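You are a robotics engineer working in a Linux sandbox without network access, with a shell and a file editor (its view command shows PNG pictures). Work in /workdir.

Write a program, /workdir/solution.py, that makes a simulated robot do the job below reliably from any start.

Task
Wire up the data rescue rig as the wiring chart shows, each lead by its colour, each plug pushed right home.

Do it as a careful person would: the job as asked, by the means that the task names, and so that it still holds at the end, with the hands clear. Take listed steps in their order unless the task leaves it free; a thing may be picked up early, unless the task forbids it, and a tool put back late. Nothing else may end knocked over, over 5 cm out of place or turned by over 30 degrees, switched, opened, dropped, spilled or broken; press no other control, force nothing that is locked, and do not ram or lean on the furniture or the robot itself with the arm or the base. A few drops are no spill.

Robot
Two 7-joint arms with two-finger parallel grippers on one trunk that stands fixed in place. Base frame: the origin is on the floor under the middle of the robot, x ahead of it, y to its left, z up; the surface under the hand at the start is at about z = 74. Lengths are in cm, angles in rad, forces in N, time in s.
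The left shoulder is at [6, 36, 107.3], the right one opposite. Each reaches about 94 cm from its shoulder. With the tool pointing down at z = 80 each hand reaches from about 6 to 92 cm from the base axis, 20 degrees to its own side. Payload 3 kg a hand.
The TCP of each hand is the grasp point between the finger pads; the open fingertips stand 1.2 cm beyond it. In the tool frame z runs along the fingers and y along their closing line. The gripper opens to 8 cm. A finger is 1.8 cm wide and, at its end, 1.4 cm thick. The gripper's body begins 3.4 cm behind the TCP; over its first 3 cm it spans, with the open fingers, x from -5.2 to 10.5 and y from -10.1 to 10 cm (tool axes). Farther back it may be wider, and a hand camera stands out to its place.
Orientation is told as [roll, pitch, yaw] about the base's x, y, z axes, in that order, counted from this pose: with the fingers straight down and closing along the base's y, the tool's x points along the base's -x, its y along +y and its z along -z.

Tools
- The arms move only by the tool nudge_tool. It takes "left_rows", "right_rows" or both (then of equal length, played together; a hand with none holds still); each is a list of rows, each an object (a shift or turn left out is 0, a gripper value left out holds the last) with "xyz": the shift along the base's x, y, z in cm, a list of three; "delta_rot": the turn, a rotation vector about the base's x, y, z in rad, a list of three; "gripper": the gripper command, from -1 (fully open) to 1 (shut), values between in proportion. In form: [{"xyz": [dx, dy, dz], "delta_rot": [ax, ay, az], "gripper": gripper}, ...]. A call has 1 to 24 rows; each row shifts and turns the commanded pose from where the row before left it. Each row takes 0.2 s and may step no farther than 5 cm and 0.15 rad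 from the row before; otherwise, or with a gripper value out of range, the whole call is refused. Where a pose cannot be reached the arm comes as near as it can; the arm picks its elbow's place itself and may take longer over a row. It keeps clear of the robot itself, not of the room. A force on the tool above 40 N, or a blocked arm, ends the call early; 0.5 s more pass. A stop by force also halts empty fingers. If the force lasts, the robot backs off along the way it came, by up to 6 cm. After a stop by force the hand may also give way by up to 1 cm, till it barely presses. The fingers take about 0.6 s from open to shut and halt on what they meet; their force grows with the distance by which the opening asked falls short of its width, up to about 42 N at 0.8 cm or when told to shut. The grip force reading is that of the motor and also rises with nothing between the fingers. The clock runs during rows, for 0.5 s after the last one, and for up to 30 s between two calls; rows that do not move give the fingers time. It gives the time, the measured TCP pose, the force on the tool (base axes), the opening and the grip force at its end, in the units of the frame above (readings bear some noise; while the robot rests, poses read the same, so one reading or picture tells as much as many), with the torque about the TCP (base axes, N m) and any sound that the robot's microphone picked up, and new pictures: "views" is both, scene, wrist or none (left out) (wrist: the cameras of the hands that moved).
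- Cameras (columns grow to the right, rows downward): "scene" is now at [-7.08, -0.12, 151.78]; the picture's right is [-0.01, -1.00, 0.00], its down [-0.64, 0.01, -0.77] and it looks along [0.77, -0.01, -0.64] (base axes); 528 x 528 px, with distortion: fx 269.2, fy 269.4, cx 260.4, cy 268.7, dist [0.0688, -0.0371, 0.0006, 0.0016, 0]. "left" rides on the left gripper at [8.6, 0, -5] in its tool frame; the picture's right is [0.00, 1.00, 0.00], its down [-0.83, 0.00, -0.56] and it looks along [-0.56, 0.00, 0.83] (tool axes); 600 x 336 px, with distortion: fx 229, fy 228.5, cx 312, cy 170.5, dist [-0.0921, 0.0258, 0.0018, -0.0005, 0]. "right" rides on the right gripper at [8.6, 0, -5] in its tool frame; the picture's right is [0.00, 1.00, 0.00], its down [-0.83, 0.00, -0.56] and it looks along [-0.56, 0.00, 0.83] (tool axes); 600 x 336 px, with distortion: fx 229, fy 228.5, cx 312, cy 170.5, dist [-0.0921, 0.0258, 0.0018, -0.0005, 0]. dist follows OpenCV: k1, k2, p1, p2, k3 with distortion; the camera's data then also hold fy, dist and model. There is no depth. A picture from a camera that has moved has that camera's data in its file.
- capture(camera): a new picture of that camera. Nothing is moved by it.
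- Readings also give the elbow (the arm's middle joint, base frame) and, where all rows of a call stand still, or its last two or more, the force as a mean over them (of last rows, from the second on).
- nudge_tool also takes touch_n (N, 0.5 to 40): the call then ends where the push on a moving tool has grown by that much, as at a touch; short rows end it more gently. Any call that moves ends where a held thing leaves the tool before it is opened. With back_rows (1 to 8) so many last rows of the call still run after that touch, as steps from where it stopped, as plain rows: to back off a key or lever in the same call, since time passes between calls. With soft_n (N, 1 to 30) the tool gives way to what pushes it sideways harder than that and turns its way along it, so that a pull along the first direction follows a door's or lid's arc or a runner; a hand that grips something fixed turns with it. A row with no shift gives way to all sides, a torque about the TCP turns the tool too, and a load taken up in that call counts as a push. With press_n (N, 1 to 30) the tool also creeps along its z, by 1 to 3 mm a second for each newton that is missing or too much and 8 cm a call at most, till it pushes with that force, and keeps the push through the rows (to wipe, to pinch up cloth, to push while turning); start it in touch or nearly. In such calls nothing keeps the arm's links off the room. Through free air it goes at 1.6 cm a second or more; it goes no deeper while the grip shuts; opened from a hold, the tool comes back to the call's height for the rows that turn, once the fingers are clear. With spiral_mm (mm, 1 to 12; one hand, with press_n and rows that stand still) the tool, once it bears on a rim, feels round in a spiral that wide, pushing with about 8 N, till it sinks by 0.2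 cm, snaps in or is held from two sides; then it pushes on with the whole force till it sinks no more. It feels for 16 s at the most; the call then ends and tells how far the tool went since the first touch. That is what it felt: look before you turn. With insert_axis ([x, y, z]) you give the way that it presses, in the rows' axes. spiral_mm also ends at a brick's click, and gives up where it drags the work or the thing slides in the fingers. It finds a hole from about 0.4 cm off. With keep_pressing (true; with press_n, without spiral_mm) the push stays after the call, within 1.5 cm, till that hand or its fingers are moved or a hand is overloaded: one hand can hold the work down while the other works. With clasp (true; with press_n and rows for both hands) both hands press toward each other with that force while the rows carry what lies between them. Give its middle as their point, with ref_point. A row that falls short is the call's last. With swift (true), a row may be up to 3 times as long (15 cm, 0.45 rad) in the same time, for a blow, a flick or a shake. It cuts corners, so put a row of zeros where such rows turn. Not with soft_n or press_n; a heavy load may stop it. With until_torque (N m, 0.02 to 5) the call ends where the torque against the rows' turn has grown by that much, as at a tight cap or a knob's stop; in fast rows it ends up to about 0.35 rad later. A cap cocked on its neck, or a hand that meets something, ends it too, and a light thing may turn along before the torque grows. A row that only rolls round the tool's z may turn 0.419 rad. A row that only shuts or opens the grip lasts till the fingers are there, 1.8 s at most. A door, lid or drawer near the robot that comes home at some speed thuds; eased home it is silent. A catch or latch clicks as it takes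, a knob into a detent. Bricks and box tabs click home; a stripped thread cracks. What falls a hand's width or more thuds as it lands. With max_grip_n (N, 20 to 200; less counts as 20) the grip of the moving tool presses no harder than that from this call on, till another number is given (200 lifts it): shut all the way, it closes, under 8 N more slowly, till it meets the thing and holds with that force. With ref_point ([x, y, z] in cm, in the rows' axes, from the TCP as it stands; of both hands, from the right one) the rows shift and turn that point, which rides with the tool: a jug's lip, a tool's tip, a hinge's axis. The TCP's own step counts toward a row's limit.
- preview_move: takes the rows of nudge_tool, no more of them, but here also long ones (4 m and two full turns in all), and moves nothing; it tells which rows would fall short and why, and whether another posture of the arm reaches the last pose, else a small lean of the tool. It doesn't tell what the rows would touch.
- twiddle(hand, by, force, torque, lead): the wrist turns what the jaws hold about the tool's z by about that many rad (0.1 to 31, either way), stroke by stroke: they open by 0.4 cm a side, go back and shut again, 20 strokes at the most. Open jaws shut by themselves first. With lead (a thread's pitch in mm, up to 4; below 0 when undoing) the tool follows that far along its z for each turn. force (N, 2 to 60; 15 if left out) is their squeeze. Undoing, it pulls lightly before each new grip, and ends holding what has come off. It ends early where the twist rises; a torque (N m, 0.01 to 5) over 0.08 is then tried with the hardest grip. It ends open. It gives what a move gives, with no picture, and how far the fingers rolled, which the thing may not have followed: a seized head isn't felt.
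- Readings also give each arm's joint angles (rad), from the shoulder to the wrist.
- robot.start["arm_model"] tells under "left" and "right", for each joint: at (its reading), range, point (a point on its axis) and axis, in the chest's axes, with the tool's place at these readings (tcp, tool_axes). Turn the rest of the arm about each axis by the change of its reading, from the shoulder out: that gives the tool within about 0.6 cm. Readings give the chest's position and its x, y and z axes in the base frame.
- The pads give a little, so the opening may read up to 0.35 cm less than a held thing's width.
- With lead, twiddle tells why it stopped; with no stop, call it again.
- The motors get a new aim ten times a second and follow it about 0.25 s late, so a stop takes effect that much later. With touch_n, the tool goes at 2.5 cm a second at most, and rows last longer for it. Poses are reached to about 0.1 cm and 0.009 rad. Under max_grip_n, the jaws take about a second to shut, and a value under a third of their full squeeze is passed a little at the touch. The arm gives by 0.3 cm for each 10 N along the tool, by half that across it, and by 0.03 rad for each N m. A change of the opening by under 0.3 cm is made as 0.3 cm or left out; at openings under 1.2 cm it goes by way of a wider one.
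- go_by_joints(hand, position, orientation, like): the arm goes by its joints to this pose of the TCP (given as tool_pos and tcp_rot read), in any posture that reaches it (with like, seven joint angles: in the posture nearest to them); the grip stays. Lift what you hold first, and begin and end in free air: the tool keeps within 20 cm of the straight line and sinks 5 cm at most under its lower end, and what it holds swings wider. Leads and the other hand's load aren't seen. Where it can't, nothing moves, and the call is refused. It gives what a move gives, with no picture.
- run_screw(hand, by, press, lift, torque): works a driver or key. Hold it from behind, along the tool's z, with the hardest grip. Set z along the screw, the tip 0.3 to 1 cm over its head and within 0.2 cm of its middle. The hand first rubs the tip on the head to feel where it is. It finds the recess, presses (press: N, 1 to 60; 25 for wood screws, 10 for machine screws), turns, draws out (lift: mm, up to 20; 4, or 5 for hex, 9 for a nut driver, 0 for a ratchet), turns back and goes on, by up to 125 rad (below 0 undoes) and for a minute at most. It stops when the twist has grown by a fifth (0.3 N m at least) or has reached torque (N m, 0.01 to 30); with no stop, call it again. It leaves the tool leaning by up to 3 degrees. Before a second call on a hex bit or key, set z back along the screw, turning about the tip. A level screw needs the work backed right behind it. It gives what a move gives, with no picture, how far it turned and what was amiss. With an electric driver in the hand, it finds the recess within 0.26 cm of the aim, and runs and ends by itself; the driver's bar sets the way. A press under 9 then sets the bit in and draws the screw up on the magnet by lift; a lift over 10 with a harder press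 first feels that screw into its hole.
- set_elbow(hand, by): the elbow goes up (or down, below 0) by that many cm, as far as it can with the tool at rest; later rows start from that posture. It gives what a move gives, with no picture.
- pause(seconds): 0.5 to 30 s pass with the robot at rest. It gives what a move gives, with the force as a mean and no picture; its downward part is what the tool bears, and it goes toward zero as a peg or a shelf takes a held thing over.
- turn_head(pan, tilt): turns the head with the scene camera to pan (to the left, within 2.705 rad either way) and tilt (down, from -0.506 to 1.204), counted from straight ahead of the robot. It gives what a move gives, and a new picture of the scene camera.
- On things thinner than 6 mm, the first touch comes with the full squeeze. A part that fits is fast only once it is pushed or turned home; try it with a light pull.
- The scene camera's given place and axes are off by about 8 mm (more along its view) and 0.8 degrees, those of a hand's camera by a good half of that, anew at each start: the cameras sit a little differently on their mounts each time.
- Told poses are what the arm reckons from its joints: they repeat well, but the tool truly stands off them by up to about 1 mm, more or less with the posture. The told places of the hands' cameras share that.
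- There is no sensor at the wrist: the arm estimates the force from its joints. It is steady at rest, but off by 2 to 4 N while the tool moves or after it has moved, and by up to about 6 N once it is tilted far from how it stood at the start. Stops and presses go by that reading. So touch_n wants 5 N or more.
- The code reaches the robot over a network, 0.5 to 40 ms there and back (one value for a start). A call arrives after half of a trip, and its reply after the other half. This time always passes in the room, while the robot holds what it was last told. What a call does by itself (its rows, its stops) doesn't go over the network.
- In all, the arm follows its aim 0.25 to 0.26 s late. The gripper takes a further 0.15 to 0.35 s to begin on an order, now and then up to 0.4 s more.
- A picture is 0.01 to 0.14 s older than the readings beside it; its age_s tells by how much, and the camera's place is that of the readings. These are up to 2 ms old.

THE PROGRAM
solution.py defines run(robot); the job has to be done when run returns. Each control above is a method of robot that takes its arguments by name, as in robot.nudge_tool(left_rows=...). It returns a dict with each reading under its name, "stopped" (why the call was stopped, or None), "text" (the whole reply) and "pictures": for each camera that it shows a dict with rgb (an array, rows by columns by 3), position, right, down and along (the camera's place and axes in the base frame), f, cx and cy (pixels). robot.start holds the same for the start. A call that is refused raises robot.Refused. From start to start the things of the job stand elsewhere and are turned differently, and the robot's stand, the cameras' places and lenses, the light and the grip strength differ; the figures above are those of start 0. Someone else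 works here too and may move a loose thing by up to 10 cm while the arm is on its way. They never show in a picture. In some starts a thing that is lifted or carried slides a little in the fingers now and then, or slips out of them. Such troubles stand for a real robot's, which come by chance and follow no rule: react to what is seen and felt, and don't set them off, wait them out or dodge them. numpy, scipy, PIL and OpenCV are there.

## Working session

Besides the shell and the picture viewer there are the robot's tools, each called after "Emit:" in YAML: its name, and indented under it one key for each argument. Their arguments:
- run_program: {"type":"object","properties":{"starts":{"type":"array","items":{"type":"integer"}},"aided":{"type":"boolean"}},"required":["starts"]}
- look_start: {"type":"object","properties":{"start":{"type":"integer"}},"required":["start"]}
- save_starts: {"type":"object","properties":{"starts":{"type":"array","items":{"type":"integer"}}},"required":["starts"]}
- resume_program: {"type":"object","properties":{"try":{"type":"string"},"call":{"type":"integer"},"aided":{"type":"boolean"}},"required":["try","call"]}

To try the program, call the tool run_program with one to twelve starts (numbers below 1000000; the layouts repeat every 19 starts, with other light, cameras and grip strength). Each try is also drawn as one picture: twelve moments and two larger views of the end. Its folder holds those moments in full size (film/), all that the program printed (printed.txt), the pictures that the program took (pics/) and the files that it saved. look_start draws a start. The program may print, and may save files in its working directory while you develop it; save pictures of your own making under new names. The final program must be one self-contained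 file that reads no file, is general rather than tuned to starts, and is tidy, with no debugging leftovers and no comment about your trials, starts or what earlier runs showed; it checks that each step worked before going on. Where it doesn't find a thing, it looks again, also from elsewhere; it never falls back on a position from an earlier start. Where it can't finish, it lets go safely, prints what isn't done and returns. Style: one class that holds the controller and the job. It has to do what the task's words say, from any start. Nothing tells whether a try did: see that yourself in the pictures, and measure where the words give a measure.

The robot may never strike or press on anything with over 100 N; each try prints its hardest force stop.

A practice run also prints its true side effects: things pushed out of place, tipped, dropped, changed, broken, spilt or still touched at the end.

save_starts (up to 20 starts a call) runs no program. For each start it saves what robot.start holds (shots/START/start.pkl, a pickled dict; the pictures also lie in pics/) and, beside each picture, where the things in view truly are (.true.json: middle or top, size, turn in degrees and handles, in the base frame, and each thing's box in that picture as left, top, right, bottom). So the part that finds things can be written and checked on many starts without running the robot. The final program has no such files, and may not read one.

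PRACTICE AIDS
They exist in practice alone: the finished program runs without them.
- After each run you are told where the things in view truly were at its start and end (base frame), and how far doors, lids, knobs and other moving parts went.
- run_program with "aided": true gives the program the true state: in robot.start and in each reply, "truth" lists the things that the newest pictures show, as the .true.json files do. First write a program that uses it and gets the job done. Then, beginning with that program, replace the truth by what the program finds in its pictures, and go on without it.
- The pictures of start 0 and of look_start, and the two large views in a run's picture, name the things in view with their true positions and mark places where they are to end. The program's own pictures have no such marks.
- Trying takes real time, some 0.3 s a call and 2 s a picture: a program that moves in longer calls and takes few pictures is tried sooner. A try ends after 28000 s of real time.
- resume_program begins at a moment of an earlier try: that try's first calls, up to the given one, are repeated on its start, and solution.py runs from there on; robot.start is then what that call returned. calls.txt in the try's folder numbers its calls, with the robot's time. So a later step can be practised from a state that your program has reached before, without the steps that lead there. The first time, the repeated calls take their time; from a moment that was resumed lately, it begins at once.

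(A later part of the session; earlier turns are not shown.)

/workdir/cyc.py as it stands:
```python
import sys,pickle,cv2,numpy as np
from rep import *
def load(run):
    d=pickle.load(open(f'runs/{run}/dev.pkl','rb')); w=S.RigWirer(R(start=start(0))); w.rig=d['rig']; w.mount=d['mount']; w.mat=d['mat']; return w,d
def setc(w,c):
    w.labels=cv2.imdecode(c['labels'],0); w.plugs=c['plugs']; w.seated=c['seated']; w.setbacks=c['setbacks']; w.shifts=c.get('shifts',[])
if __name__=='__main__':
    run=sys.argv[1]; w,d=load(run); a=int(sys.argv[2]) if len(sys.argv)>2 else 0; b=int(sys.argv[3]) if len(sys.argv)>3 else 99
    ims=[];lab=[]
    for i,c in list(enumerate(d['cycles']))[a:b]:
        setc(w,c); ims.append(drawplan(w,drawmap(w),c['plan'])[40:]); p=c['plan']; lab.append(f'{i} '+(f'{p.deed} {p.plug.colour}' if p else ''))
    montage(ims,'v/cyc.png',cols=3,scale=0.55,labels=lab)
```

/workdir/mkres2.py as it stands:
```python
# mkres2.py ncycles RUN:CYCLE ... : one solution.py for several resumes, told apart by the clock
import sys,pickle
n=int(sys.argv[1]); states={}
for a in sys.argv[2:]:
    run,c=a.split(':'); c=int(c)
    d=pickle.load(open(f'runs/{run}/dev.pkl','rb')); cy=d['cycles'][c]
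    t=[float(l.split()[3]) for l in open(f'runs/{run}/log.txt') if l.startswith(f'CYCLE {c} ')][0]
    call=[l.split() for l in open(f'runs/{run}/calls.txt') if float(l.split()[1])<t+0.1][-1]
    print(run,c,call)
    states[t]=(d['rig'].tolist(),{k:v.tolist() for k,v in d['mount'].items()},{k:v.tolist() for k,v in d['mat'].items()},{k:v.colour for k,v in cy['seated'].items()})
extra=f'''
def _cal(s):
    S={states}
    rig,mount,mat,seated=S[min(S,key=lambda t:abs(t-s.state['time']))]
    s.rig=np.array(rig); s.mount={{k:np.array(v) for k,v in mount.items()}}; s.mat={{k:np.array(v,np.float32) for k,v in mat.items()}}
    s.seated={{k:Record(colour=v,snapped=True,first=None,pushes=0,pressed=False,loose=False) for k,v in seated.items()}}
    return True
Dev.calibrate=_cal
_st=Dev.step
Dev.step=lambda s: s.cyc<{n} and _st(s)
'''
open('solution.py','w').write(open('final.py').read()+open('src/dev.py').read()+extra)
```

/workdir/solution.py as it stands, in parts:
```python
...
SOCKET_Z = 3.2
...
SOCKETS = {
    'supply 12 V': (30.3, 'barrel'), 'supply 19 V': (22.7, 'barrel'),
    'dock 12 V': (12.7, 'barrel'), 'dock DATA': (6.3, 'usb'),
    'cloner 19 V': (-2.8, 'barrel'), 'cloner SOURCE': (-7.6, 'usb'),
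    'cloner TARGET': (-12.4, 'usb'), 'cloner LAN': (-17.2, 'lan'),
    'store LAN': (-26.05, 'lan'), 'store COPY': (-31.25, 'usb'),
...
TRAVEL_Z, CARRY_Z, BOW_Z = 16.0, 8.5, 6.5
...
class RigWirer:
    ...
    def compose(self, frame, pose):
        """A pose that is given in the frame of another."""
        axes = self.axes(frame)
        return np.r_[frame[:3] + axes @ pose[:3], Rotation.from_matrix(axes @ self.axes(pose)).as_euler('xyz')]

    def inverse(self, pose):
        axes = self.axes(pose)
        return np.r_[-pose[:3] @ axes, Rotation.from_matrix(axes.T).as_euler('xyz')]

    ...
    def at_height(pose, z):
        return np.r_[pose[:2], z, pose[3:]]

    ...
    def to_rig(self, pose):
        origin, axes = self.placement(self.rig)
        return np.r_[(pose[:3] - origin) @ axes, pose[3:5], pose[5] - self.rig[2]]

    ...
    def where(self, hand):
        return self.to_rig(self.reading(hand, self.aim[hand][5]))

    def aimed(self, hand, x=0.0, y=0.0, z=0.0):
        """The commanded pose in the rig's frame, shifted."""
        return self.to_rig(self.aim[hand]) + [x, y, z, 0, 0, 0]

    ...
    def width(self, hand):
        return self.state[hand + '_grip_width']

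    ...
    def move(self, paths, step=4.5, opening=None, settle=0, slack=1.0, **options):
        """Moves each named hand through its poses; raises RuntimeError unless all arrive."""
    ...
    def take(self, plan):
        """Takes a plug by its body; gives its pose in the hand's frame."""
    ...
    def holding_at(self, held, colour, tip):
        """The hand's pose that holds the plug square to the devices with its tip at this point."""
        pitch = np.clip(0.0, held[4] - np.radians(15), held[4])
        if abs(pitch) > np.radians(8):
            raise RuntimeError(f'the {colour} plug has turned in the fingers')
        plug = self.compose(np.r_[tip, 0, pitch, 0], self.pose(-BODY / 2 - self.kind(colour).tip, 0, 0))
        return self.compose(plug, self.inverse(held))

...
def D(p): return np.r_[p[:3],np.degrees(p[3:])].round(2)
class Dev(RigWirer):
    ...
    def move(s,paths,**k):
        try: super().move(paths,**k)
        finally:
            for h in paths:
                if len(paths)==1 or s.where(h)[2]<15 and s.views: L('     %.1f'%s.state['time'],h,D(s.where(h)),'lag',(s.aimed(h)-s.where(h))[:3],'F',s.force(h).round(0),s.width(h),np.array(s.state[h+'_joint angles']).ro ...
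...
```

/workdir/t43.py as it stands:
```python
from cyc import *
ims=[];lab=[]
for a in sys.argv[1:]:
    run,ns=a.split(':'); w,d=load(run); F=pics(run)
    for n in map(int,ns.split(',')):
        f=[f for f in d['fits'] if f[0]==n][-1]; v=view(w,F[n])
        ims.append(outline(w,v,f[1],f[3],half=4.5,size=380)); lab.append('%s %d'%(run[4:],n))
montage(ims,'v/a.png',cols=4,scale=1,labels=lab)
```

```bash
cd /workdir && python3 t43.py 055_start1013:36,37,38,40 055_start1024:44,45,46,47 && awk '/^CYCLE 4 /,/^CYCLE 5 /' runs/055_start1013/log.txt | cut -c1-120 | sed -n 3,62p
```

```text
  PLAN grasp yellow [-12.79 -11.43   0.6    0.     0.   -82.1 ] cost 0.9 {'socket': 'cloner 19 V', 'hand': 'left', 'gap'
     198.8 right [-26.6  -57.27  30.13   0.11  -0.23   0.02] lag [ 0.09  0.14 -0.13] F [ 1. -1. -0.] 8.01 [-0.1 -0.6 -0.
     202.3 left [-12.4  -14.94   9.09  -0.11  10.2  -81.8 ] lag [ 0.1   0.04 -0.09] F [ 1.  1. -1.] 2.22 [ 0.5  0.8  0.4
   fit pic 36 yellow guess [-12.79 -11.43   0.6    0.     0.   -82.1 ] -> [-12.84 -11.29   0.6    0.     0.   -82.76] 0.
     204.0 left [-13.05 -10.92   9.07   0.17  -5.79 -82.66] lag [ 0.16 -0.03 -0.07] F [-0.  2. -1.] 2.22 [ 0.3  0.7  0.5
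     205.1 left [-12.99 -10.98   4.38   0.    -6.13 -82.66] lag [ 0.1   0.03 -0.07] F [0. 1. 0.] 2.22 [ 0.3  0.8  0.5  1
     208.5 left [-12.91 -10.87   1.68   0.    -6.02 -82.66] lag [ 0.12 -0.04 -0.04] F [ 0.  2. -0.] 2.22 [ 0.4  0.8  0.4
     grip left 1.08 44.3  
     219.1 left [-6.84 -2.75  4.4   0.   -6.13 -0.04] lag [ 0.12 -0.05 -0.09] F [1. 1. 0.] 1.08 [ 0.5  0.7  0.1  1.9 -0.
   fit pic 37 yellow guess [-6.42 -2.76  3.29 -0.    0.   -0.04] -> [-6.42 -2.65  3.29 -0.    0.   -0.04] 0.37
   fit pic 37 yellow guess [-6.42 -2.76  3.29 -0.    0.   -0.04] -> [-6.42 -2.7   3.86 -0.    6.13 -0.04] 0.19
     220.4 left [ -4.37  -2.84   3.79   0.11 -12.32  -0.04] lag [ 0.1  -0.02 -0.09] F [ 0.  1. -1.] 1.08 [ 0.6  0.7  0. 
     221.7 left [ -3.8   -2.82   3.74   0.11 -12.32   0.07] lag [ 0.23 -0.07 -0.14] F [-3.  3.  0.] 1.08 [ 0.6  0.7  0. 
   start push [ -2.77  -2.86   3.7    0.   -12.26   0.  ]
     222.7 left [ -3.69  -2.86   3.69   0.11 -12.32   0.19] lag [ 0.37 -0.05 -0.11] F [-7.  5.  2.] 1.08 [ 0.6  0.7  0. 
     223.6 left [ -3.66  -2.86   3.69   0.23 -12.09  -0.04] lag [ 0.59 -0.05 -0.11] F [-13.   4.   2.] 1.08 [ 0.6  0.7  
     224.6 left [ -3.62  -2.9    3.6    0.29 -11.92  -0.04] lag [ 0.8  -0.01 -0.02] F [-18.   6.   2.] 1.08 [ 0.6  0.7  
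     225.5 left [ -3.62  -2.89   3.6    0.23 -11.92  -0.04] lag [ 0.57 -0.02 -0.02] F [-13.   4.   0.] 1.08 [ 0.6  0.7  
   push (False, np.float64(-0.84951848035799))
     227.0 left [ -5.38  -2.81   3.79   0.   -12.32   0.07] lag [ 0.11 -0.05 -0.09] F [ 1.  1. -1.] 1.08 [ 0.6  0.7  0. 
   fit pic 38 yellow guess [-4.06 -2.74  3.3  -0.   -0.06  0.07] -> [-4.06 -2.71  3.3  -0.   -0.06  0.07] 0.16
   fit pic 38 yellow guess [-4.06 -2.74  3.3  -0.   -0.06  0.07] -> [-4.06 -2.7   3.06 -0.   -7.39  0.07] 0.13
     228.2 left [ -5.24  -2.82   3.77   0.   -12.32   0.07] lag [ 0.12 -0.07 -0.07] F [ 1.  1. -0.] 1.08 [ 0.6  0.7  0. 
     229.5 left [ -4.52  -2.88   3.7    0.06 -12.32   0.07] lag [ 0.12 -0.09 -0.08] F [-0.  1. -1.] 1.08 [ 0.6  0.7  0. 
   start push [ -3.62  -2.89   3.7    0.   -12.26   0.  ]
     230.4 left [ -4.29  -2.89   3.7    0.06 -12.32   0.07] lag [ 0.14 -0.08 -0.08] F [ 0.  1. -1.] 1.08 [ 0.6  0.7  0. 
     231.4 left [ -3.98  -2.89   3.71   0.   -12.32   0.07] lag [ 0.08 -0.08 -0.09] F [ 0.  0. -0.] 1.08 [ 0.6  0.7  0. 
     232.3 left [ -3.84  -2.87   3.72   0.06 -12.32   0.07] lag [ 0.19 -0.1  -0.1 ] F [-1.  1.  0.] 1.08 [ 0.6  0.7  0. 
     233.2 left [ -3.67  -2.87   3.7    0.11 -12.2    0.13] lag [ 0.27 -0.1  -0.08] F [-5.  3.  2.] 1.08 [ 0.6  0.7  0. 
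     234.2 left [ -3.64  -2.88   3.71   0.17 -12.2    0.13] lag [ 0.49 -0.09 -0.09] F [-11.   5.   3.] 1.08 [ 0.6  0.7  
     235.1 left [ -3.62  -2.89   3.68   0.29 -11.97   0.07] lag [ 0.72 -0.08 -0.06] F [-16.   5.   4.] 1.08 [ 0.6  0.7  
     236.1 left [ -3.58  -2.89   3.61   0.29 -11.69   0.07] lag [ 0.93 -0.08  0.01] F [-21.   5.   3.] 1.08 [ 0.6  0.7  
     237.0 left [ -3.52  -2.93   3.46   0.52 -11.4   -0.04] lag [ 1.12 -0.04  0.16] F [-26.   5.   1.] 1.08 [ 0.6  0.7  
     237.9 left [ -3.44  -2.95   3.4    0.52 -11.4   -0.04] lag [ 1.29 -0.02  0.22] F [-30.   5.   2.] 1.08 [ 0.6  0.8  
     238.9 left [ -3.44  -2.93   3.39   0.23 -11.69  -0.04] lag [ 0.62 -0.04  0.23] F [-11.   1.  -3.] 1.08 [ 0.6  0.7  
   push (False, np.float64(0.18000191469173332))
     240.6 left [ -6.21  -2.81   3.83   0.11 -12.32   0.07] lag [ 0.09 -0.08 -0.13] F [ 1.  1. -1.] 1.08 [ 0.6  0.7  0. 
   fit pic 39 yellow guess [-5.07 -2.71  3.34  0.11 -0.06  0.1 ] -> [-5.07 -2.71  3.34  0.11 -0.06  0.1 ] 0.14
   fit pic 39 yellow guess [-5.07 -2.71  3.34  0.11 -0.06  0.1 ] -> [-5.07 -2.7   3.14  0.11 -7.95  0.1 ] 0.13
     241.7 left [ -5.03  -2.79   3.99   0.   -12.32  -0.04] lag [ 0.09 -0.11 -0.09] F [ 1.  0. -0.] 1.08 [ 0.6  0.7  0. 
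     243.1 left [ -4.35  -2.94   3.92   0.   -12.32   0.07] lag [ 0.1  -0.06 -0.12] F [1. 1. 0.] 1.08 [ 0.6  0.7  0.   1
   start push [ -3.44  -2.89   3.9    0.   -12.26   0.  ]
     244.0 left [ -4.12  -2.95   3.94   0.11 -12.32  -0.04] lag [ 0.12 -0.03 -0.15] F [ 1.  1. -0.] 1.08 [ 0.6  0.7  0. 
     244.9 left [ -3.86  -2.92   3.94   0.   -12.32  -0.04] lag [ 0.11 -0.06 -0.15] F [ 1.  1. -0.] 1.08 [ 0.6  0.7  0. 
     245.9 left [ -3.73  -2.93   3.92   0.06 -12.2   -0.04] lag [ 0.23 -0.05 -0.13] F [-3.  2. -0.] 1.08 [ 0.6  0.7  0. 
     246.8 left [ -3.58  -2.92   3.7    0.23 -11.92   0.07] lag [ 0.33 -0.06  0.09] F [-5.  3. -4.] 1.08 [ 0.6  0.7  0. 
     247.8 left [ -3.47  -2.92   3.68   0.23 -11.92   0.07] lag [ 0.47 -0.06  0.11] F [-8.  3. -2.] 1.08 [ 0.6  0.7  0. 
     248.7 left [ -3.46  -2.93   3.69   0.29 -11.8    0.07] lag [ 0.71 -0.05  0.1 ] F [-15.   4.  -1.] 1.08 [ 0.6  0.7  
     249.6 left [ -3.46  -2.92   3.69   0.23 -11.8    0.07] lag [ 0.46 -0.06  0.1 ] F [-9.  3. -2.] 1.08 [ 0.6  0.7  0. 
   push (False, np.float64(-0.019980967830478313))
     251.2 left [ -6.05  -2.8    4.03   0.   -12.32   0.07] lag [ 0.11 -0.1  -0.13] F [1. 1. 0.] 1.08 [ 0.6  0.7  0.   1
   fit pic 40 yellow guess [-4.89 -2.7   3.54 -0.   -0.06  0.07] -> [-4.89 -2.69  3.54 -0.   -0.06  0.07] 0.18
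   fit pic 40 yellow guess [-4.89 -2.7   3.54 -0.   -0.06  0.07] -> [-4.89 -2.69  3.29 -0.   -5.26  0.07] 0.13
     252.3 left [-4.97 -2.82  4.03  0.   -7.1  -0.04] lag [ 0.08 -0.09 -0.19] F [ 1.  0. -2.] 1.08 [ 0.5  0.7  0.1  1.9 
     253.6 left [-4.32 -2.98  3.8   0.   -7.1  -0.04] lag [ 0.11 -0.02 -0.14] F [-0.  1. -1.] 1.08 [ 0.5  0.7  0.1  1.8 
   start push [-3.39 -2.91  3.84  0.   -7.06  0.  ]
     254.6 left [-4.08 -2.95  3.79  0.   -7.1  -0.04] lag [ 0.12 -0.01 -0.11] F [-0.  1. -1.] 1.08 [ 0.5  0.7  0.1  1.8 
     255.5 left [-3.84 -2.96  3.81  0.   -7.1  -0.04] lag [ 0.13 -0.   -0.13] F [ 0.  1. -1.] 1.08 [ 0.5  0.7  0.1  1.8 
     256.4 left [-3.61 -2.94  3.83  0.   -7.1  -0.04] lag [ 0.15 -0.02 -0.15] F [-2.  1. -0.] 1.08 [ 0.5  0.8  0.1  1.8 
     257.4 left [-3.6  -2.94  3.84  0.11 -6.99 -0.04] lag [ 0.39 -0.02 -0.16] F [-8.  2.  1.] 1.08 [ 0.5  0.8  0.1  1.8 
```

View /workdir/v/a.png

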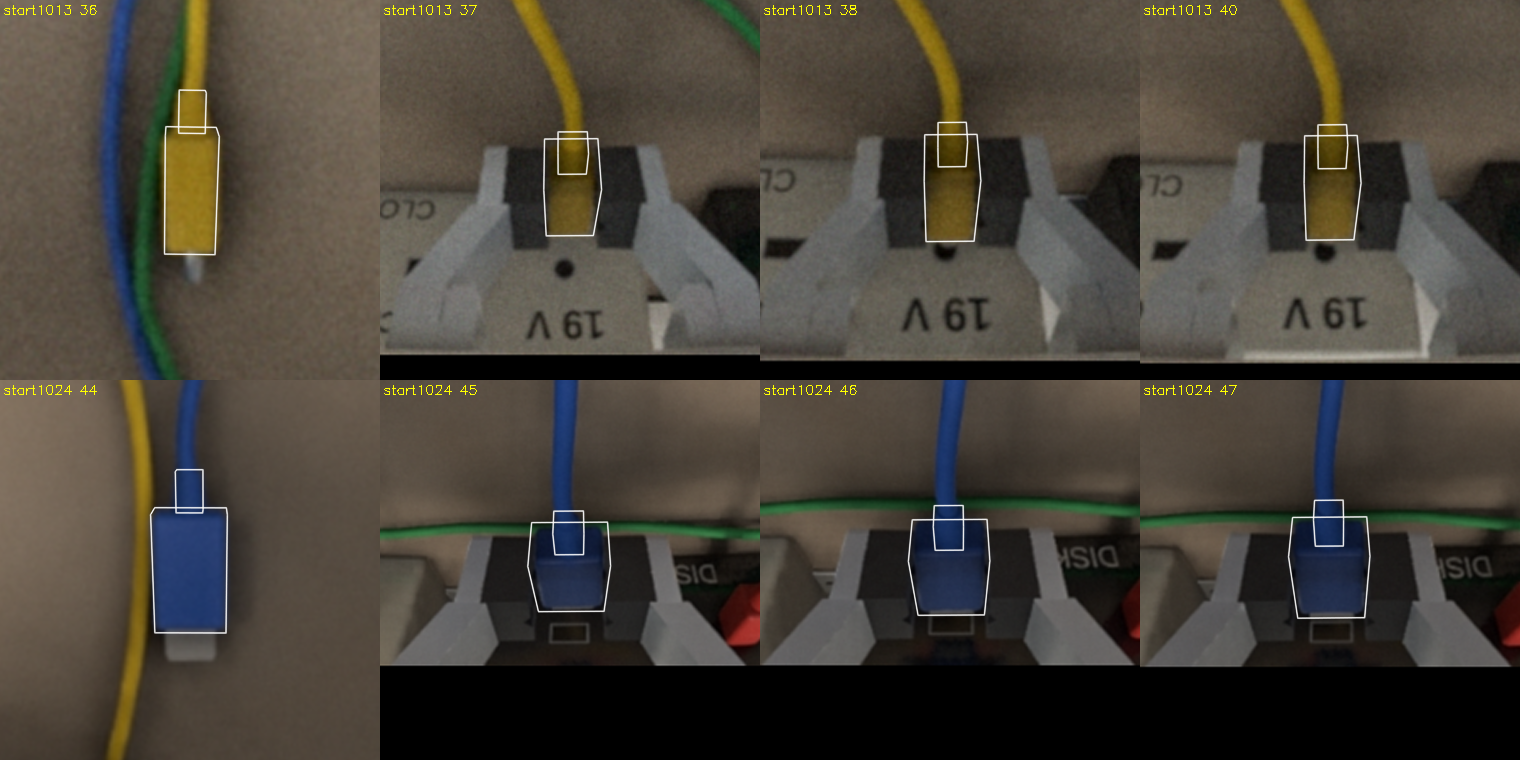

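```bash
cd /workdir && python3 mkres2.py 1 055_start1013:4 055_start1024:5; sed -n 1,5p runs/055_start1013/calls.txt; grep -n " 19[0-9]\.\| 20[0-9]\." runs/055_start1013/calls.txt | head -30
```

```text
055_start1013 4 ['127', '195.2', 's', 'capture']
055_start1024 5 ['177', '266.7', 's', 'capture']
1 1.3 s nudge_tool
2 2.6 s nudge_tool
3 2.6 s capture
4 2.6 s capture
5 5.2 s nudge_tool
122:122 190.1 s nudge_tool
123:123 192.6 s nudge_tool
124:124 192.7 s capture
125:125 192.7 s capture
126:126 195.2 s nudge_tool
127:127 195.2 s capture
128:128 195.3 s capture
129:129 198.8 s nudge_tool
130:130 202.3 s nudge_tool
131:131 202.3 s capture
132:132 204.0 s nudge_tool
133:133 205.1 s nudge_tool
134:134 208.5 s nudge_tool
135:135 209.6 s nudge_tool
```

Emit:
resume_program:
  try: "055_start1013"
  call: 128
  aided: true

```text
start 1013: the program ran to its end; ended at 289 s after 79 calls; force stops 0; side effects: none; picture: runs/056_start1013/film.png
truly, at the start (base frame, cm): red lead middle [44.4, 4.3, 74.3]; red plug middle [42.9, 26.2, 74.6], turned 4.0 degrees; red plug middle [45.8, -17.7, 74.6], turned -176.0 degrees; yellow lead middle [58.9, 13.2, 74.3]; yellow plug middle [58.0, 38.7, 74.6], turned 2.0 degrees; yellow plug middle [60.7, -12.3, 74.6], turned -173.0 degrees; blue lead middle [57.3, -0.3, 74.4]; blue plug middle [62.3, 21.1, 74.5], turned -14.0 degrees; blue plug middle [53.7, -22.0, 74.5], turned 173.0 degrees; green lead middle [59.0, -12.5, 74.3]; green plug middle [60.4, 9.6, 74.6], turned -4.0 degrees; green plug middle [57.6, -34.7, 74.6], turned 176.0 degrees; cleaning pen middle [59.9, 49.7, 80.3], turned -90.0 degrees; screen cleaner middle [53.3, 49.7, 79.6], turned -90.0 degrees; lithium cell middle [56.5, -54.7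, 75.3], turned -90.0 degrees; lithium cell middle [61.7, -54.7, 75.3], turned 90.0 degrees
truly, at the end (base frame, cm): red lead middle [51.2, 21.7, 75.5]; red plug middle [62.2, 12.7, 77.2], turned -90.0 degrees; yellow lead middle [52.0, 10.9, 75.2]; yellow plug middle [62.2, -2.8, 77.1], turned -89.0 degrees; blue lead middle [51.9, -0.5, 74.4]; blue plug middle [61.1, 18.7, 74.5], turned -37.0 degrees; blue plug middle [52.1, -21.3, 74.5], turned -159.0 degrees; green lead middle [53.0, -12.5, 74.3]; green plug middle [59.2, 6.8, 74.6], turned -42.0 degrees; green plug middle [57.5, -33.3, 74.6], turned -166.0 degrees; soft brush middle [50.0, 56.3, 79.9], turned -90.0 degrees; screen cleaner middle [53.3, 49.7, 79.6], turned -90.0 degrees; swab tube middle [56.6, 56.3, 79.7], turned -90.0 degrees; cleaning pen middle [59.9, 49.7, 80.3], turned -90.0 degrees; lithium cell middle [56.5, -54.7, 75.3], turned -90.0 degrees; lithium cell middle [56.5, -64.3, 75.3], turned 90.0 degrees
0 {('b', 62.0, 19.0): '1.0/-25', ('b', 52.0, -21.0): '1.0/-157', ('g', 59.0, 7.0): '1.3/-41', ('g', 58.0, -33.0): '1.3/-166'}
Not done: yellow into cloner 19 V, blue into dock DATA, blue into cloner SOURCE, green into cloner LAN, green into store LAN
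 0:g-yxxx.
```

Emit:
resume_program:
  try: "055_start1024"
  call: 177
  aided: true

```text
start 1024: the program ran to its end; ended at 314 s after 32 calls; force stops 0; side effects: none; picture: runs/057_start1024/film.png
truly, at the start (base frame, cm): red lead middle [46.0, 13.0, 74.3]; red plug middle [46.4, 35.0, 74.6], turned -1.0 degrees; red plug middle [45.6, -9.0, 74.6], turned 179.0 degrees; yellow lead middle [55.7, 15.3, 74.3]; yellow plug middle [61.2, 40.2, 74.6], turned -12.0 degrees; yellow plug middle [50.3, -9.7, 74.6], turned 168.0 degrees; blue lead middle [49.9, -2.0, 74.2]; blue plug middle [54.3, 19.6, 74.5], turned -11.0 degrees; blue plug middle [45.6, -23.5, 74.5], turned 169.0 degrees; green lead middle [60.8, -5.6, 74.3]; green plug middle [61.1, 16.6, 74.6], turned -1.0 degrees; green plug middle [60.4, -27.8, 74.6], turned 179.0 degrees; cleaning pen middle [59.9, 49.7, 80.3], turned -90.0 degrees; screen cleaner middle [53.3, 49.7, 79.6], turned -90.0 degrees; wiring chart middle [88.8, 5.5, 87.3], turned -87.0 degrees; swab tube middle [56.6, 56.3, 79.7], turned -90.0 degrees
truly, at the end (base frame, cm): red lead middle [51.2, 22.1, 75.5]; red plug middle [62.2, 30.3, 77.2], turned -90.0 degrees; red plug middle [62.2, 12.7, 77.2], turned -90.0 degrees; yellow lead middle [53.9, 13.1, 75.5]; yellow plug middle [62.2, 22.7, 77.2], turned -90.0 degrees; yellow plug middle [62.2, -2.8, 77.2], turned 65.0 degrees; blue lead middle [51.1, -1.6, 75.6]; blue plug middle [62.2, 6.3, 77.2], turned -90.0 degrees; blue plug middle [62.2, -7.6, 77.2], turned -90.0 degrees; green lead middle [60.8, -5.6, 74.3]; green plug middle [61.1, 16.6, 74.6], turned -1.0 degrees; green plug middle [60.4, -27.8, 74.6], turned 179.0 degrees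; soft brush middle [50.0, 56.3, 79.9], turned -90.0 degrees; screen cleaner middle [53.3, 49.7, 79.6], turned -90.0 degrees; swab tube middle [56.6, 56.3, 79.7], turned -90.0 degrees; cleaning pen middle [59.9, 49.7, 80.3], turned -90.0 degrees
0 {('b', 50.0, 9.0): '1.0/-5', ('g', 61.0, 17.0): '1.3/-1', ('g', 60.0, -28.0): '1.3/179'}
Not done: blue into dock DATA, green into cloner LAN, green into store LAN
 0:g-b.
```

```bash
cd /workdir && grep -E "fit pic|true|push|grip" runs/056_start1013/log.txt | cut -c1-150; echo; grep -E "fit pic|true|push|grip" runs/057_start1024/log.txt | cut -c1-150
```

```text
   fit pic 4 yellow guess [-12.77 -11.47   0.6    0.     0.   -82.21] -> [-12.86 -11.29   0.6    0.     0.   -82.61] 0.17
      true [-12.78 -11.54   0.7    0.     0.   -81.04] [74.0, 75.3]
     grip left 1.08 43.8  
   fit pic 5 yellow guess [-6.26 -2.79  3.2  -0.06 -0.    0.24] -> [-6.26 -2.65  3.2  -0.06 -0.    0.24] 0.38
      true [-4.97 -2.85  3.2   0.    1.   -1.04] [76.6, 77.8]
   fit pic 5 yellow guess [-6.26 -2.79  3.2  -0.06 -0.    0.24] -> [-6.26 -2.7   3.83 -0.06  6.49  0.24] 0.19
      true [-4.97 -2.85  3.2   0.    1.   -1.04] [76.6, 77.8]
   start push [ -2.8   -2.89   3.66   0.11 -12.5   -0.01]
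   push (False, np.float64(-0.9442297664694244))
   fit pic 6 yellow guess [-3.78 -2.78  3.27 -0.22 -0.22  0.32] -> [-3.78 -2.75  3.27 -0.22 -0.22  0.32] 0.17
      true [-3.37 -2.95  2.9   0.   13.    0.96] [75.8, 78.0]
   fit pic 6 yellow guess [-3.78 -2.78  3.27 -0.22 -0.22  0.32] -> [-3.78 -2.73  3.   -0.22 -7.88  0.32] 0.13
      true [-3.37 -2.95  2.9   0.   13.    0.96] [75.8, 78.0]
   start push [-3.63 -2.94  4.12  0.12 -4.84  0.02]
   push (False, np.float64(0.9778728446327185))
   fit pic 7 yellow guess [-4.75 -2.67  3.2  -0.12  0.03  0.33] -> [-4.75 -2.69  3.2  -0.12  0.03  0.33] 0.19
      true [-5.17 -2.95  3.    0.    7.    0.96] [76.2, 77.9]
   fit pic 7 yellow guess [-4.75 -2.67  3.2  -0.12  0.03  0.33] -> [ -4.75  -2.68   2.71  -0.12 -10.75   0.33] 0.08
      true [-5.17 -2.95  3.    0.    7.    0.96] [76.2, 77.9]
   start push [-3.5  -2.93  4.69  0.12 -0.    0.04]
   push (False, np.float64(0.5507660064791966))
   fit pic 8 yellow guess [-4.77 -2.73  3.19 -0.12 -6.16  0.33] -> [-4.77 -2.72  3.19 -0.12 -6.16  0.33] 0.09
      true [-5.27 -2.95  3.6   0.    6.    0.96] [76.7, 78.5]
   fit pic 8 yellow guess [-4.77 -2.73  3.19 -0.12 -6.16  0.33] -> [ -4.77  -2.72   3.13  -0.12 -16.27   0.33] 0.1
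      true [-5.27 -2.95  3.6   0.    6.    0.96] [76.7, 78.5]
   start push [-3.5  -2.94  4.29  0.12 -0.    0.04]
   push (True, np.float64(1.500964406501519))
     grip left 2.16 0.0  

   fit pic 4 blue guess [-13.56   8.71   0.5    0.     0.    85.35] -> [-13.62   8.71   0.5    0.     0.    84.68] 0.09
      true [-13.56   8.64   0.5    0.     0.    85.11] [74.0, 75.0]
     grip right 1.6 30.0  
   fit pic 5 blue guess [-6.4   6.32  3.15  0.11  0.11  0.24] -> [-6.4   6.38  3.15  0.11  0.11  0.24] 0.13
      true [-6.46  6.35  3.2   0.    0.    0.11] [76.7, 77.7]
   fit pic 5 blue guess [-6.4   6.32  3.15  0.11  0.11  0.24] -> [-6.4   6.38  3.12  0.11 -2.41  0.24] 0.13
      true [-6.46  6.35  3.2   0.    0.    0.11] [76.7, 77.7]
   start push [-2.63  6.25  4.44 -0.   -5.9  -0.  ]
   push (True, np.float64(1.0250869716319855))
     grip right 2.7 0.1  
```

```bash
cd /workdir && cat > t50.py <<'EOF'
import sys,glob,re,numpy as np
rows=[]
for pre in sys.argv[1:]:
  for f in sorted(glob.glob(f'runs/{pre}_start*/log.txt')):
    L=open(f).read().split('\n'); cur=None
    for i,l in enumerate(L):
        if l.startswith('  PLAN'): cur=dict(run=f.split('/')[1],deed=l.split()[1],col=l.split()[2],fits=[],push=[],draw='\'draw\': array' in l,T=False,F=False,gap=(re.findall(r"'gap': ([0-9.]+)",l) or ['0'])[0]); rows.append(cur)
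        elif l.startswith('CYCLE') or l.startswith('   again'): cur=None
        elif cur is None: continue
        elif l.startswith('   fit pic'):
            m=re.match(r'   fit pic (\d+) (\w+) guess \[(.*?)\] -> \[(.*?)\] ([0-9.]+)',l)
            g,r=[np.array(m.group(k).split(),float) for k in (3,4)]
            if g[2]>2.3 and g[0]<-2.5: cur['fits'].append((int(m.group(1)),g,r,float(m.group(5))))
        elif l.startswith('   push'):
            m=re.match(r'   push \((\w+), np.float64\((.*?)\)',l); cur['push'].append((m.group(1)=='True',float(m.group(2))))
        elif l.startswith('   turn over'): cur['T']=True
        elif l.startswith('   flatten'): cur['F']=True
tip=dict(red=.9,yellow=.9,blue=.9,green=1.3)
n=0;N=0;ok=[]
for c in rows:
    if c['deed']!='grasp' or len(c['fits'])<2: continue
    N+=1
    (p,g,r0,m0),(_,_,r1,m1)=c['fits'][:2]
    acc=m1<m0-0.03 and (abs(r1[2]-r0[2])>0.17 or abs(r1[4]-r0[4])>4)
    ps=' '.join(('S' if s else 'x')+'%.2f'%(d-tip[c['col']]*s) for s,d in c['push'])
    if acc or not c['push'] or not c['push'][0][0] or abs(c['push'][0][1]-tip[c['col']]-0.1)>0.3:
        print(c['run'],p,c['col'][0],'d'*c['draw']+'T'*c['T']+'F'*c['F'],c['gap'],'m %.2f->%.2f dz %.2f dp %.0f'%(m0,m1,r1[2]-r0[2],r1[4]-r0[4]),'ACC' if acc else '   ',ps); n+=1
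    else: ok.append(c['push'][0][1]-tip[c['col']])
print(n,N,np.mean(ok),np.std(ok))
EOF
python3 t50.py 035 050 051 052 055
```

```text
035_start112 33 y  0.42 m 0.19->0.08 dz 0.23 dp -1 ACC S-0.06
035_start115 37 y  0.42 m 0.15->0.08 dz 0.20 dp 1 ACC S-0.14
035_start131 45 b  0.42 m 0.45->0.20 dz 0.56 dp 0 ACC x-0.90 S-0.01
035_start99 93 b  0.42 m 0.23->0.14 dz 0.21 dp 3 ACC S0.17
050_start83 37 y  0.42 m 0.16->0.09 dz -0.22 dp 1 ACC S0.17
051_start107 15 g d 0.15 m 0.08->0.06 dz -0.14 dp -12     x0.75 x0.77 x0.93 x0.07
051_start107 45 r  0.15 m 0.10->0.08 dz -0.14 dp -3     x0.29 x0.00 S-0.06
051_start119 49 r  0.42 m 0.14->0.08 dz 0.18 dp -0 ACC S-0.09
051_start123 37 b T 0.42 m 0.31->0.21 dz 0.22 dp -0 ACC S-0.08
051_start150 65 b  0.42 m 0.48->0.18 dz 0.71 dp 3 ACC x-1.07 S-0.02
051_start153 53 r  0.42 m 0.22->0.08 dz 0.36 dp 2 ACC x0.03 x0.15 x-0.01 x-0.20
051_start156 63 g T 0.42 m 0.12->0.06 dz -0.20 dp -0 ACC S0.28
052_start1000 49 y  0.42 m 0.11->0.08 dz 0.12 dp 3     x0.02 S-0.03
052_start1000 70 r  0.15 m 0.23->0.09 dz 0.32 dp 7 ACC S-0.15
052_start1002 73 g T 0.15 m 0.16->0.07 dz -0.23 dp 2 ACC S0.27
052_start1003 27 y  0.42 m 0.16->0.08 dz 0.16 dp -5 ACC S0.05
052_start1004 37 r  0.42 m 0.15->0.10 dz 0.18 dp 0 ACC S-0.08
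052_start1004 53 g d 0.15 m 0.07->0.07 dz -0.10 dp -6     x0.76 x0.75 x0.90 x0.82
052_start1004 83 g  0.15 m 0.09->0.08 dz 0.01 dp -5     x1.02 S0.17
052_start1006 73 y  0.42 m 0.20->0.10 dz 0.17 dp -9 ACC S0.28
052_start1007 36 b  0.42 m 0.18->0.14 dz 0.03 dp -6 ACC S0.14
052_start1007 60 r d 0.15 m 0.11->0.09 dz -0.03 dp 4     x-0.19 S0.06
052_start1008 71 b d 0.15 m 0.23->0.18 dz 0.07 dp -7 ACC S0.13
052_start1011 254 y  0.42 m 0.60->0.13 dz 0.47 dp 21 ACC 
052_start1011 261 y F 0.15 m 0.38->0.17 dz 0.34 dp 14 ACC x0.15 x0.12 x-0.13 x-0.15
055_start1013 37 y  0.42 m 0.37->0.19 dz 0.57 dp 6 ACC x-0.85 x0.18 x-0.02 x-0.21
055_start1013 67 g d 0.15 m 0.08->0.06 dz -0.19 dp -6     x0.92 S0.26
055_start1016 97 b  0.42 m 0.32->0.17 dz 0.31 dp 14 ACC S0.37
055_start1017 47 b d 0.15 m 0.19->0.12 dz -0.03 dp -11 ACC S0.04
055_start1024 33 y  0.42 m 0.23->0.07 dz 0.34 dp 5 ACC S-0.13
055_start1024 45 b  0.42 m 0.39->0.15 dz 0.43 dp 2 ACC x-0.51 x0.23 x0.03 x-0.36
055_start1024 55 b  0.42 m 0.38->0.16 dz 0.39 dp -6 ACC S0.17
32 487 0.05820071886608274 0.09162378192349252
```

```bash
cd /workdir && python3 mkres2.py 1 055_start1013:4 && cat >> solution.py <<'EOF'

def _tr(s,hand,tag):
    r=s.robot.capture(camera=hand); now=s.where(hand)
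    for t in r.get('truth',[]):
        if t['name'].endswith(' plug'):
            q=s.to_rig(np.r_[t['centre'],0,np.radians(t['tilt']-90),np.radians(t['yaw']+90)])
            if np.linalg.norm(q[:3]-now[:3])<3.5: print(tag,'hand',D(now),'plug',D(q),'rel',D(s.compose(s.inverse(now),q)),s.width(hand))
_g=Dev.grip
def _grip(s,h,o,**k):
    _tr(s,h,'before'); _g(s,h,o,**k); _tr(s,h,'after ')
Dev.grip=_grip
def _plug_in(s,plan):
    hand, colour, socket = plan.hand, plan.plug.colour, plan.socket
    held = s.take(plan); print('held',D(held))
    ready = s.holding_at(held, colour, [-4.0, SOCKETS[socket][0], SOCKET_Z])
    a=s.aimed(hand); b=s.at_height(a,CARRY_Z); c=s.at_height(ready,CARRY_Z)
    for p in [a+(b-a)*k for k in (0.1,0.3,0.6,1)]+[b+(c-b)*k for k in (0.25,0.5,0.75,1)]+[ready]:
        s.move({hand:[p]},step=2.0,touch_n=14.0); _tr(s,hand,'move  ')
    raise SystemExit
Dev.plug_in=_plug_in
EOF
```

```text
055_start1013 4 ['127', '195.2', 's', 'capture']
```

Emit:
resume_program:
  try: "055_start1013"
  call: 128
  aided: true

```text
start 1013: the program ran to its end; ended at 227 s after 33 calls; force stops 0; side effects: dr yellow lead b is still touched; picture: runs/058_start1013/film.png
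truly, at the start (base frame, cm): red lead middle [44.4, 4.3, 74.3]; red plug middle [42.9, 26.2, 74.6], turned 4.0 degrees; red plug middle [45.8, -17.7, 74.6], turned -176.0 degrees; yellow lead middle [58.9, 13.2, 74.3]; yellow plug middle [58.0, 38.7, 74.6], turned 2.0 degrees; yellow plug middle [60.7, -12.3, 74.6], turned -173.0 degrees; blue lead middle [57.3, -0.3, 74.4]; blue plug middle [62.3, 21.1, 74.5], turned -14.0 degrees; blue plug middle [53.7, -22.0, 74.5], turned 173.0 degrees; green lead middle [59.0, -12.5, 74.3]; green plug middle [60.4, 9.6, 74.6], turned -4.0 degrees; green plug middle [57.6, -34.7, 74.6], turned 176.0 degrees; cleaning pen middle [59.9, 49.7, 80.3], turned -90.0 degrees; screen cleaner middle [53.3, 49.7, 79.6], turned -90.0 degrees; lithium cell middle [56.5, -54.7, 75.3], turned -90.0 degrees; lithium cell middle [61.7, -54.7, 75.3], turned 90.0 degrees
truly, at the end (base frame, cm): red lead middle [51.2, 21.7, 75.5]; red plug middle [62.2, 12.7, 77.2], turned -90.0 degrees; yellow lead middle [52.0, 10.5, 75.4]; yellow plug middle [58.5, -2.7, 77.1], turned -91.0 degrees; blue lead middle [52.0, -0.5, 74.3]; blue plug middle [61.2, 18.8, 74.5], turned -36.0 degrees; blue plug middle [52.3, -21.3, 74.5], turned -157.0 degrees; green lead middle [53.0, -12.5, 74.3]; green plug middle [59.2, 6.8, 74.6], turned -41.0 degrees; green plug middle [57.5, -33.3, 74.6], turned -166.0 degrees; wiring chart middle [85.8, 9.7, 87.3], turned -94.0 degrees; lithium cell middle [56.5, -54.7, 75.3], turned -90.0 degrees; lithium cell middle [56.5, -64.3, 75.3], turned 90.0 degrees; lithium cell middle [61.7, -54.7, 75.3], turned 90.0 degrees; lithium cell middle [61.7, -64.3, 75.3], turned -90.0 degrees; lithium cell middle [66.9, -54.7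, 75.3], turned -90.0 degrees
0 {('b', 62.0, 19.0): '1.0/-25', ('b', 52.0, -21.0): '1.0/-157', ('g', 59.0, 7.0): '1.3/-41', ('g', 58.0, -33.0): '1.3/-166'}
before hand [-12.83 -10.95   1.68  -0.11  -5.79 -82.26] plug [-12.68 -11.64   0.6    0.    -1.   -83.04] rel [ 0.59  0.06 -1.15  0.04  4.79 -0.77] 2.22
after  hand [-12.83 -10.96   1.7   -0.11  -5.79 -82.26] plug [-12.58 -12.64   0.6    0.     0.   -83.04] rel [ 1.58  0.02 -1.27  0.04  5.79 -0.77] 1.08
held [ 0.21  0.   -1.13  0.12  5.79  0.01]
move   hand [-12.84 -10.93   2.38  -0.11  -5.79 -82.26] plug [-12.58 -12.54   1.3    0.     0.   -83.04] rel [ 1.51  0.04 -1.24  0.04  5.79 -0.77] 1.08
move   hand [-12.9  -10.93   3.75  -0.11  -5.79 -82.26] plug [-12.68 -12.64   2.7    0.     0.   -83.04] rel [ 1.61 -0.01 -1.22  0.04  5.79 -0.77] 1.08
move   hand [-12.84 -10.96   5.76  -0.11  -5.79 -82.26] plug [-12.58 -12.64   4.7    0.     0.   -83.04] rel [ 1.58  0.03 -1.23  0.04  5.79 -0.77] 1.08
move   hand [-12.9  -10.92   8.42  -0.11  -5.79 -82.26] plug [-12.68 -12.64   7.3    0.     0.   -83.04] rel [ 1.61 -0.01 -1.29  0.04  5.79 -0.77] 1.08
move   hand [-11.33  -8.94   8.46  -0.29  -6.02 -61.75] plug [-10.58 -10.44   7.4    0.     1.   -63.04] rel [ 1.56 -0.04 -1.23  0.15  7.02 -1.27] 1.08
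move   hand [ -9.72  -6.87   8.46  -0.23  -5.73 -41.24] plug [ -8.48  -8.04   7.3    0.     0.   -42.04] rel [ 1.58 -0.06 -1.32  0.15  5.73 -0.79] 1.08
move   hand [ -8.22  -4.82   8.45  -0.4   -5.79 -20.44] plug [ -6.68  -5.55   7.3    0.     0.   -22.04] rel [ 1.57 -0.13 -1.32  0.24  5.8  -1.57] 1.08
move   hand [-6.63 -2.82  8.53 -0.23 -6.02  0.13] plug [-4.97 -2.95  7.4   0.    0.   -1.04] rel [ 1.53 -0.13 -1.3   0.11  6.02 -1.15] 1.08
move   hand [-6.63 -2.77  4.23 -0.23 -6.02  0.07] plug [-4.97 -2.85  3.1   0.    0.   -1.04] rel [ 1.53 -0.08 -1.3   0.11  6.02 -1.1 ] 1.08
 0:g-y
```

```bash
cd /workdir && grep -E "^CYCLE|PLAN" runs/052_start1004/log.txt | cut -c1-90 | sed -n 1,20p; grep -E "^CYCLE|PLAN" runs/051_start107/log.txt | cut -c1-90 | head -4;  grep -E "^CYCLE|PLAN" runs/055_start1013/log.txt | cut -c1-90 | sed -n 17,22p
```

```text
CYCLE 0 t 18.0 pic 10 cpu 0.1 seats 
  PLAN grasp yellow [-15.89 -18.19   0.6    0.     0.   -99.4 ] cost 0.0 {'socket': 'clone
CYCLE 1 t 67.4 pic 16 cpu 1.2 seats y-0.09
  PLAN rake yellow [-8.71 31.18  0.6   0.    0.   79.02] cost 5.0 {'hand': 'left', 'pose':
CYCLE 2 t 89.1 pic 20 cpu 0.1 seats y-0.12
  PLAN grasp yellow [-13.14  31.37   0.6    0.     0.    91.69] cost 0.2 {'socket': 'suppl
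CYCLE 3 t 135.1 pic 26 cpu 1.0 seats y-0.09 y0.09
  PLAN grasp red [-17.75  37.71   0.6    0.     0.    97.21] cost 0.1 {'socket': 'supply 1
CYCLE 4 t 196.1 pic 32 cpu 1.0 seats y-0.11 y0.09 r0.04
  PLAN grasp red [-14.93  14.75   0.6    0.     0.   -94.55] cost 0.5 {'socket': 'dock 12 
CYCLE 5 t 244.1 pic 38 cpu 0.9 seats y-0.13 y0.07 r0.02 r-0.01
  PLAN rake blue [ -3.46 -22.46   0.5    0.     0.   -89.52] cost 6.0 {'hand': 'right', 'p
CYCLE 6 t 267.4 pic 42 cpu 0.1 seats y-0.11 y0.07 r0.05 r0.03
  PLAN grasp blue [-13.12 -22.7    0.5    0.     0.   -94.15] cost 2.0 {'socket': 'cloner 
CYCLE 7 t 326.0 pic 48 cpu 0.6 seats y-0.09 y0.10 r0.06 r0.01 b-0.18
  PLAN grasp green [-11.93 -30.65   0.65   0.     0.   -73.56] cost 0.5 {'socket': 'store 
CYCLE 8 t 446.1 pic 57 cpu 0.5 seats y-0.12 y0.07 r0.04 r0.00 b-0.17
  PLAN rake blue [-4.74  9.5   0.5   0.    0.   62.3 ] cost 5.1 {'hand': 'left', 'pose': a
CYCLE 9 t 470.4 pic 62 cpu 0.0 seats y-0.10 y0.08 r0.05 r0.00 b-0.15
  PLAN grasp blue [-13.5   11.53   0.5    0.     0.    93.99] cost 1.3 {'socket': 'dock DA
CYCLE 0 t 19.4 pic 10 cpu 1.1 seats 
  PLAN grasp green [-13.14 -25.96   0.65   0.     0.   -86.59] cost 1.3 {'socket': 'store 
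CYCLE 1 t 130.7 pic 19 cpu 1.4 seats 
  PLAN grasp red [ -16.32   -3.45    0.6     0.      0.   -114.66] cost 0.0 {'socket': 'do
CYCLE 8 t 399.5 pic 58 cpu 1.2 seats r-0.18 y-0.10 r-0.05 b-0.20 b-0.21
  PLAN rake green [ -5.99 -33.11   0.65   0.     0.   -76.15] cost 5.0 {'hand': 'right', '
CYCLE 9 t 421.0 pic 62 cpu 0.1 seats r-0.16 y-0.09 r-0.06 b-0.15 b-0.18
  PLAN grasp green [-11.99 -33.49   0.65   0.     0.   -65.18] cost 0.0 {'socket': 'store 
CYCLE 10 t 498.4 pic 69 cpu 1.1 seats r-0.16 y-0.11 r-0.07 b-0.17 b-0.20 g0.03
  PLAN carry green [-10.87  -9.04   0.65   0.     0.    56.86] cost 5.0 {'hand': 'right', 
```

```bash
cd /workdir && python3 mkres2.py 1 052_start1004:7 051_start107:0 055_start1013:9; awk '/^CYCLE 7 /,/^CYCLE 8 /' runs/052_start1004/log.txt | cut -c1-120 | sed -n 8,48p
```

```text
052_start1004 7 ['205', '326.0', 's', 'nudge_tool']
051_start107 0 ['23', '19.4', 's', 'capture']
055_start1013 9 ['283', '421.0', 's', 'capture']
     337.5 right [-12.03 -30.44   3.98   0.    -6.07 -74.21] lag [0.07 0.09 0.06] F [ 0.  1. -1.] 2.51 [ 0.9  0.5 -0.4  
     340.1 right [-11.91 -30.37   1.51   0.11  -6.07 -74.21] lag [ 0.01  0.11 -0.01] F [ 0.  0. -0.] 2.51 [ 0.8  0.5 -0.
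     grip right 1.42 45.7  
     353.4 right [-16.03 -43.07  18.52   0.29  -6.42 -90.14] lag [0.03 0.07 0.02] F [1. 1. 0.] 1.4 [ 0.9 -0.2 -0.8  2.6 
     359.9 right [ -6.93 -26.15   8.57   0.    -6.19  -0.3 ] lag [-0.07  0.1  -0.07] F [ 1. -0. -0.] 1.4 [ 0.5  0.4 -0.1
     363.0 right [ -6.99 -26.13   4.04   0.    -6.19  -0.24] lag [-0.02  0.08  0.02] F [-1. -0.  0.] 1.4 [ 0.5  0.5 -0.1
   fit pic 53 green guess [ -6.68 -26.13   3.18  -0.11  -0.11  -0.25] -> [ -6.68 -26.     3.18  -0.11  -0.11  -0.25] 0.0
   fit pic 53 green guess [ -6.68 -26.13   3.18  -0.11  -0.11  -0.25] -> [ -6.68 -26.     3.08  -0.11  -5.91  -0.25] 0.0
     364.4 right [ -4.45 -26.27   4.07   0.    -6.19  -0.24] lag [-0.06  0.09 -0.01] F [-0.  0.  0.] 1.4 [ 0.5  0.6 -0.1
     365.5 right [ -3.92 -26.18   4.06   0.    -6.19  -0.24] lag [-0.05  0.1  -0.01] F [0. 1. 0.] 1.4 [ 0.5  0.6 -0.1  2
   start push [ -3.01 -26.18   4.06   0.11  -6.07  -0.  ]
     366.4 right [ -3.71 -26.14   4.05   0.    -6.19  -0.24] lag [-0.01  0.06 -0.  ] F [0. 0. 0.] 1.4 [ 0.5  0.6 -0.1  2
     367.4 right [ -3.41 -26.18   4.03   0.    -6.19  -0.24] lag [-0.06  0.09  0.02] F [-0.  1. -0.] 1.4 [ 0.4  0.6 -0.1
     368.3 right [ -3.2  -26.14   4.04   0.    -6.19  -0.24] lag [-0.02  0.05  0.01] F [-0.  1.  0.] 1.4 [ 0.4  0.6 -0.1
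     369.3 right [ -2.9  -26.2    4.03   0.    -6.19  -0.24] lag [-0.07  0.11  0.02] F [ 0.  1. -0.] 1.4 [ 0.4  0.6 -0.1
     370.2 right [ -2.73 -26.16   3.97  -0.11  -6.02  -0.24] lag [0.01 0.07 0.08] F [-3.  1. -2.] 1.4 [ 0.4  0.6 -0.1  2
     371.2 right [ -2.63 -26.15   3.87   0.    -5.79  -0.24] lag [0.16 0.06 0.18] F [-4.  2. -3.] 1.4 [ 0.4  0.6 -0.1  2
     372.1 right [ -2.52 -26.17   3.88   0.    -5.79  -0.13] lag [0.3  0.08 0.17] F [-9.  1. -1.] 1.4 [ 0.4  0.6 -0.1  2
     373.1 right [ -2.33 -26.14   3.92  -0.11  -5.67  -0.24] lag [0.36 0.05 0.13] F [-10.  -0.   1.] 1.4 [ 0.4  0.6 -0.1
     374.0 right [ -2.31 -26.14   3.92  -0.11  -5.61  -0.18] lag [0.59 0.05 0.13] F [-15.  -1.   2.] 1.4 [ 0.4  0.6 -0.1
     374.9 right [ -2.3  -26.15   3.92  -0.11  -5.5   -0.13] lag [0.83 0.06 0.13] F [-24.  -1.   4.] 1.4 [ 0.4  0.6 -0.1
     375.9 right [ -2.29 -26.14   3.93  -0.11  -5.44  -0.24] lag [1.07 0.05 0.12] F [-31.  -3.   8.] 1.4 [ 0.4  0.6 -0.1
     376.8 right [ -2.25 -26.14   3.93  -0.11  -5.27  -0.24] lag [1.12 0.05 0.12] F [-34.  -3.   9.] 1.4 [ 0.4  0.6 -0.1
     377.8 right [ -2.25 -26.15   3.92  -0.11  -5.73  -0.13] lag [0.31 0.06 0.13] F [-10.   0.   2.] 1.4 [ 0.4  0.6 -0.1
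   push (False, np.float64(0.7612618413060717))
     379.5 right [ -5.45 -26.25   4.07   0.11  -6.42  -0.24] lag [-0.06  0.07 -0.01] F [ 1. -1.  1.] 1.4 [ 0.5  0.5 -0.1
   fit pic 54 green guess [ -5.13 -26.12   3.21  -0.    -0.34  -0.24] -> [ -5.13 -26.15   3.21  -0.    -0.34  -0.24] 0.0
   fit pic 54 green guess [ -5.13 -26.12   3.21  -0.    -0.34  -0.24] -> [ -5.13 -26.15   3.1   -0.    -3.84  -0.24] 0.0
     380.7 right [ -4.5  -26.26   4.09   0.11  -6.42  -0.24] lag [-0.01  0.11 -0.03] F [ 0. -1.  1.] 1.4 [ 0.5  0.5 -0.1
     381.9 right [ -3.87 -26.16   4.02   0.11  -6.42  -0.24] lag [-0.05  0.11  0.01] F [ 0. -1.  0.] 1.4 [ 0.5  0.6 -0.1
   start push [ -3.02 -26.16   4.06   0.11  -6.07  -0.  ]
     382.8 right [ -3.69 -26.12   4.01   0.11  -6.42  -0.24] lag [0.02 0.08 0.04] F [-0. -1.  0.] 1.4 [ 0.5  0.6 -0.1  2
     383.8 right [ -3.36 -26.17   3.99   0.11  -6.42  -0.24] lag [-0.06  0.12  0.06] F [-1. -1. -0.] 1.4 [ 0.4  0.6 -0.1
     384.7 right [ -3.16 -26.13   4.01   0.11  -6.42  -0.24] lag [-0.01  0.08  0.04] F [-1. -1.  0.] 1.4 [ 0.4  0.6 -0.1
     385.6 right [ -2.88 -26.18   4.02   0.11  -6.42  -0.24] lag [-0.04  0.13  0.03] F [-0. -0.  0.] 1.4 [ 0.4  0.6 -0.1
     386.6 right [ -2.71 -26.14   3.93   0.11  -6.19  -0.24] lag [0.04 0.09 0.12] F [-2. -1. -1.] 1.4 [ 0.4  0.6 -0.1  2
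     387.5 right [ -2.58 -26.16   3.95   0.11  -6.19  -0.24] lag [0.16 0.11 0.1 ] F [-6. -0. -0.] 1.4 [ 0.4  0.6 -0.1  2
     388.5 right [ -2.49 -26.14   3.95   0.    -5.96  -0.24] lag [0.32 0.09 0.1 ] F [-11.  -1.   1.] 1.4 [ 0.4  0.6 -0.1
     389.4 right [ -2.31 -26.15   3.94   0.    -5.9   -0.24] lag [0.39 0.1  0.11] F [-13.  -2.   2.] 1.4 [ 0.4  0.6 -0.1
     390.4 right [ -2.31 -26.15   3.95   0.    -5.79  -0.24] lag [0.64 0.1  0.1 ] F [-21.  -3.   4.] 1.4 [ 0.4  0.6 -0.1
     391.3 right [ -2.29 -26.15   3.96   0.    -5.5   -0.13] lag [0.87 0.1  0.09] F [-27.  -3.   6.] 1.4 [ 0.4  0.6 -0.1
```

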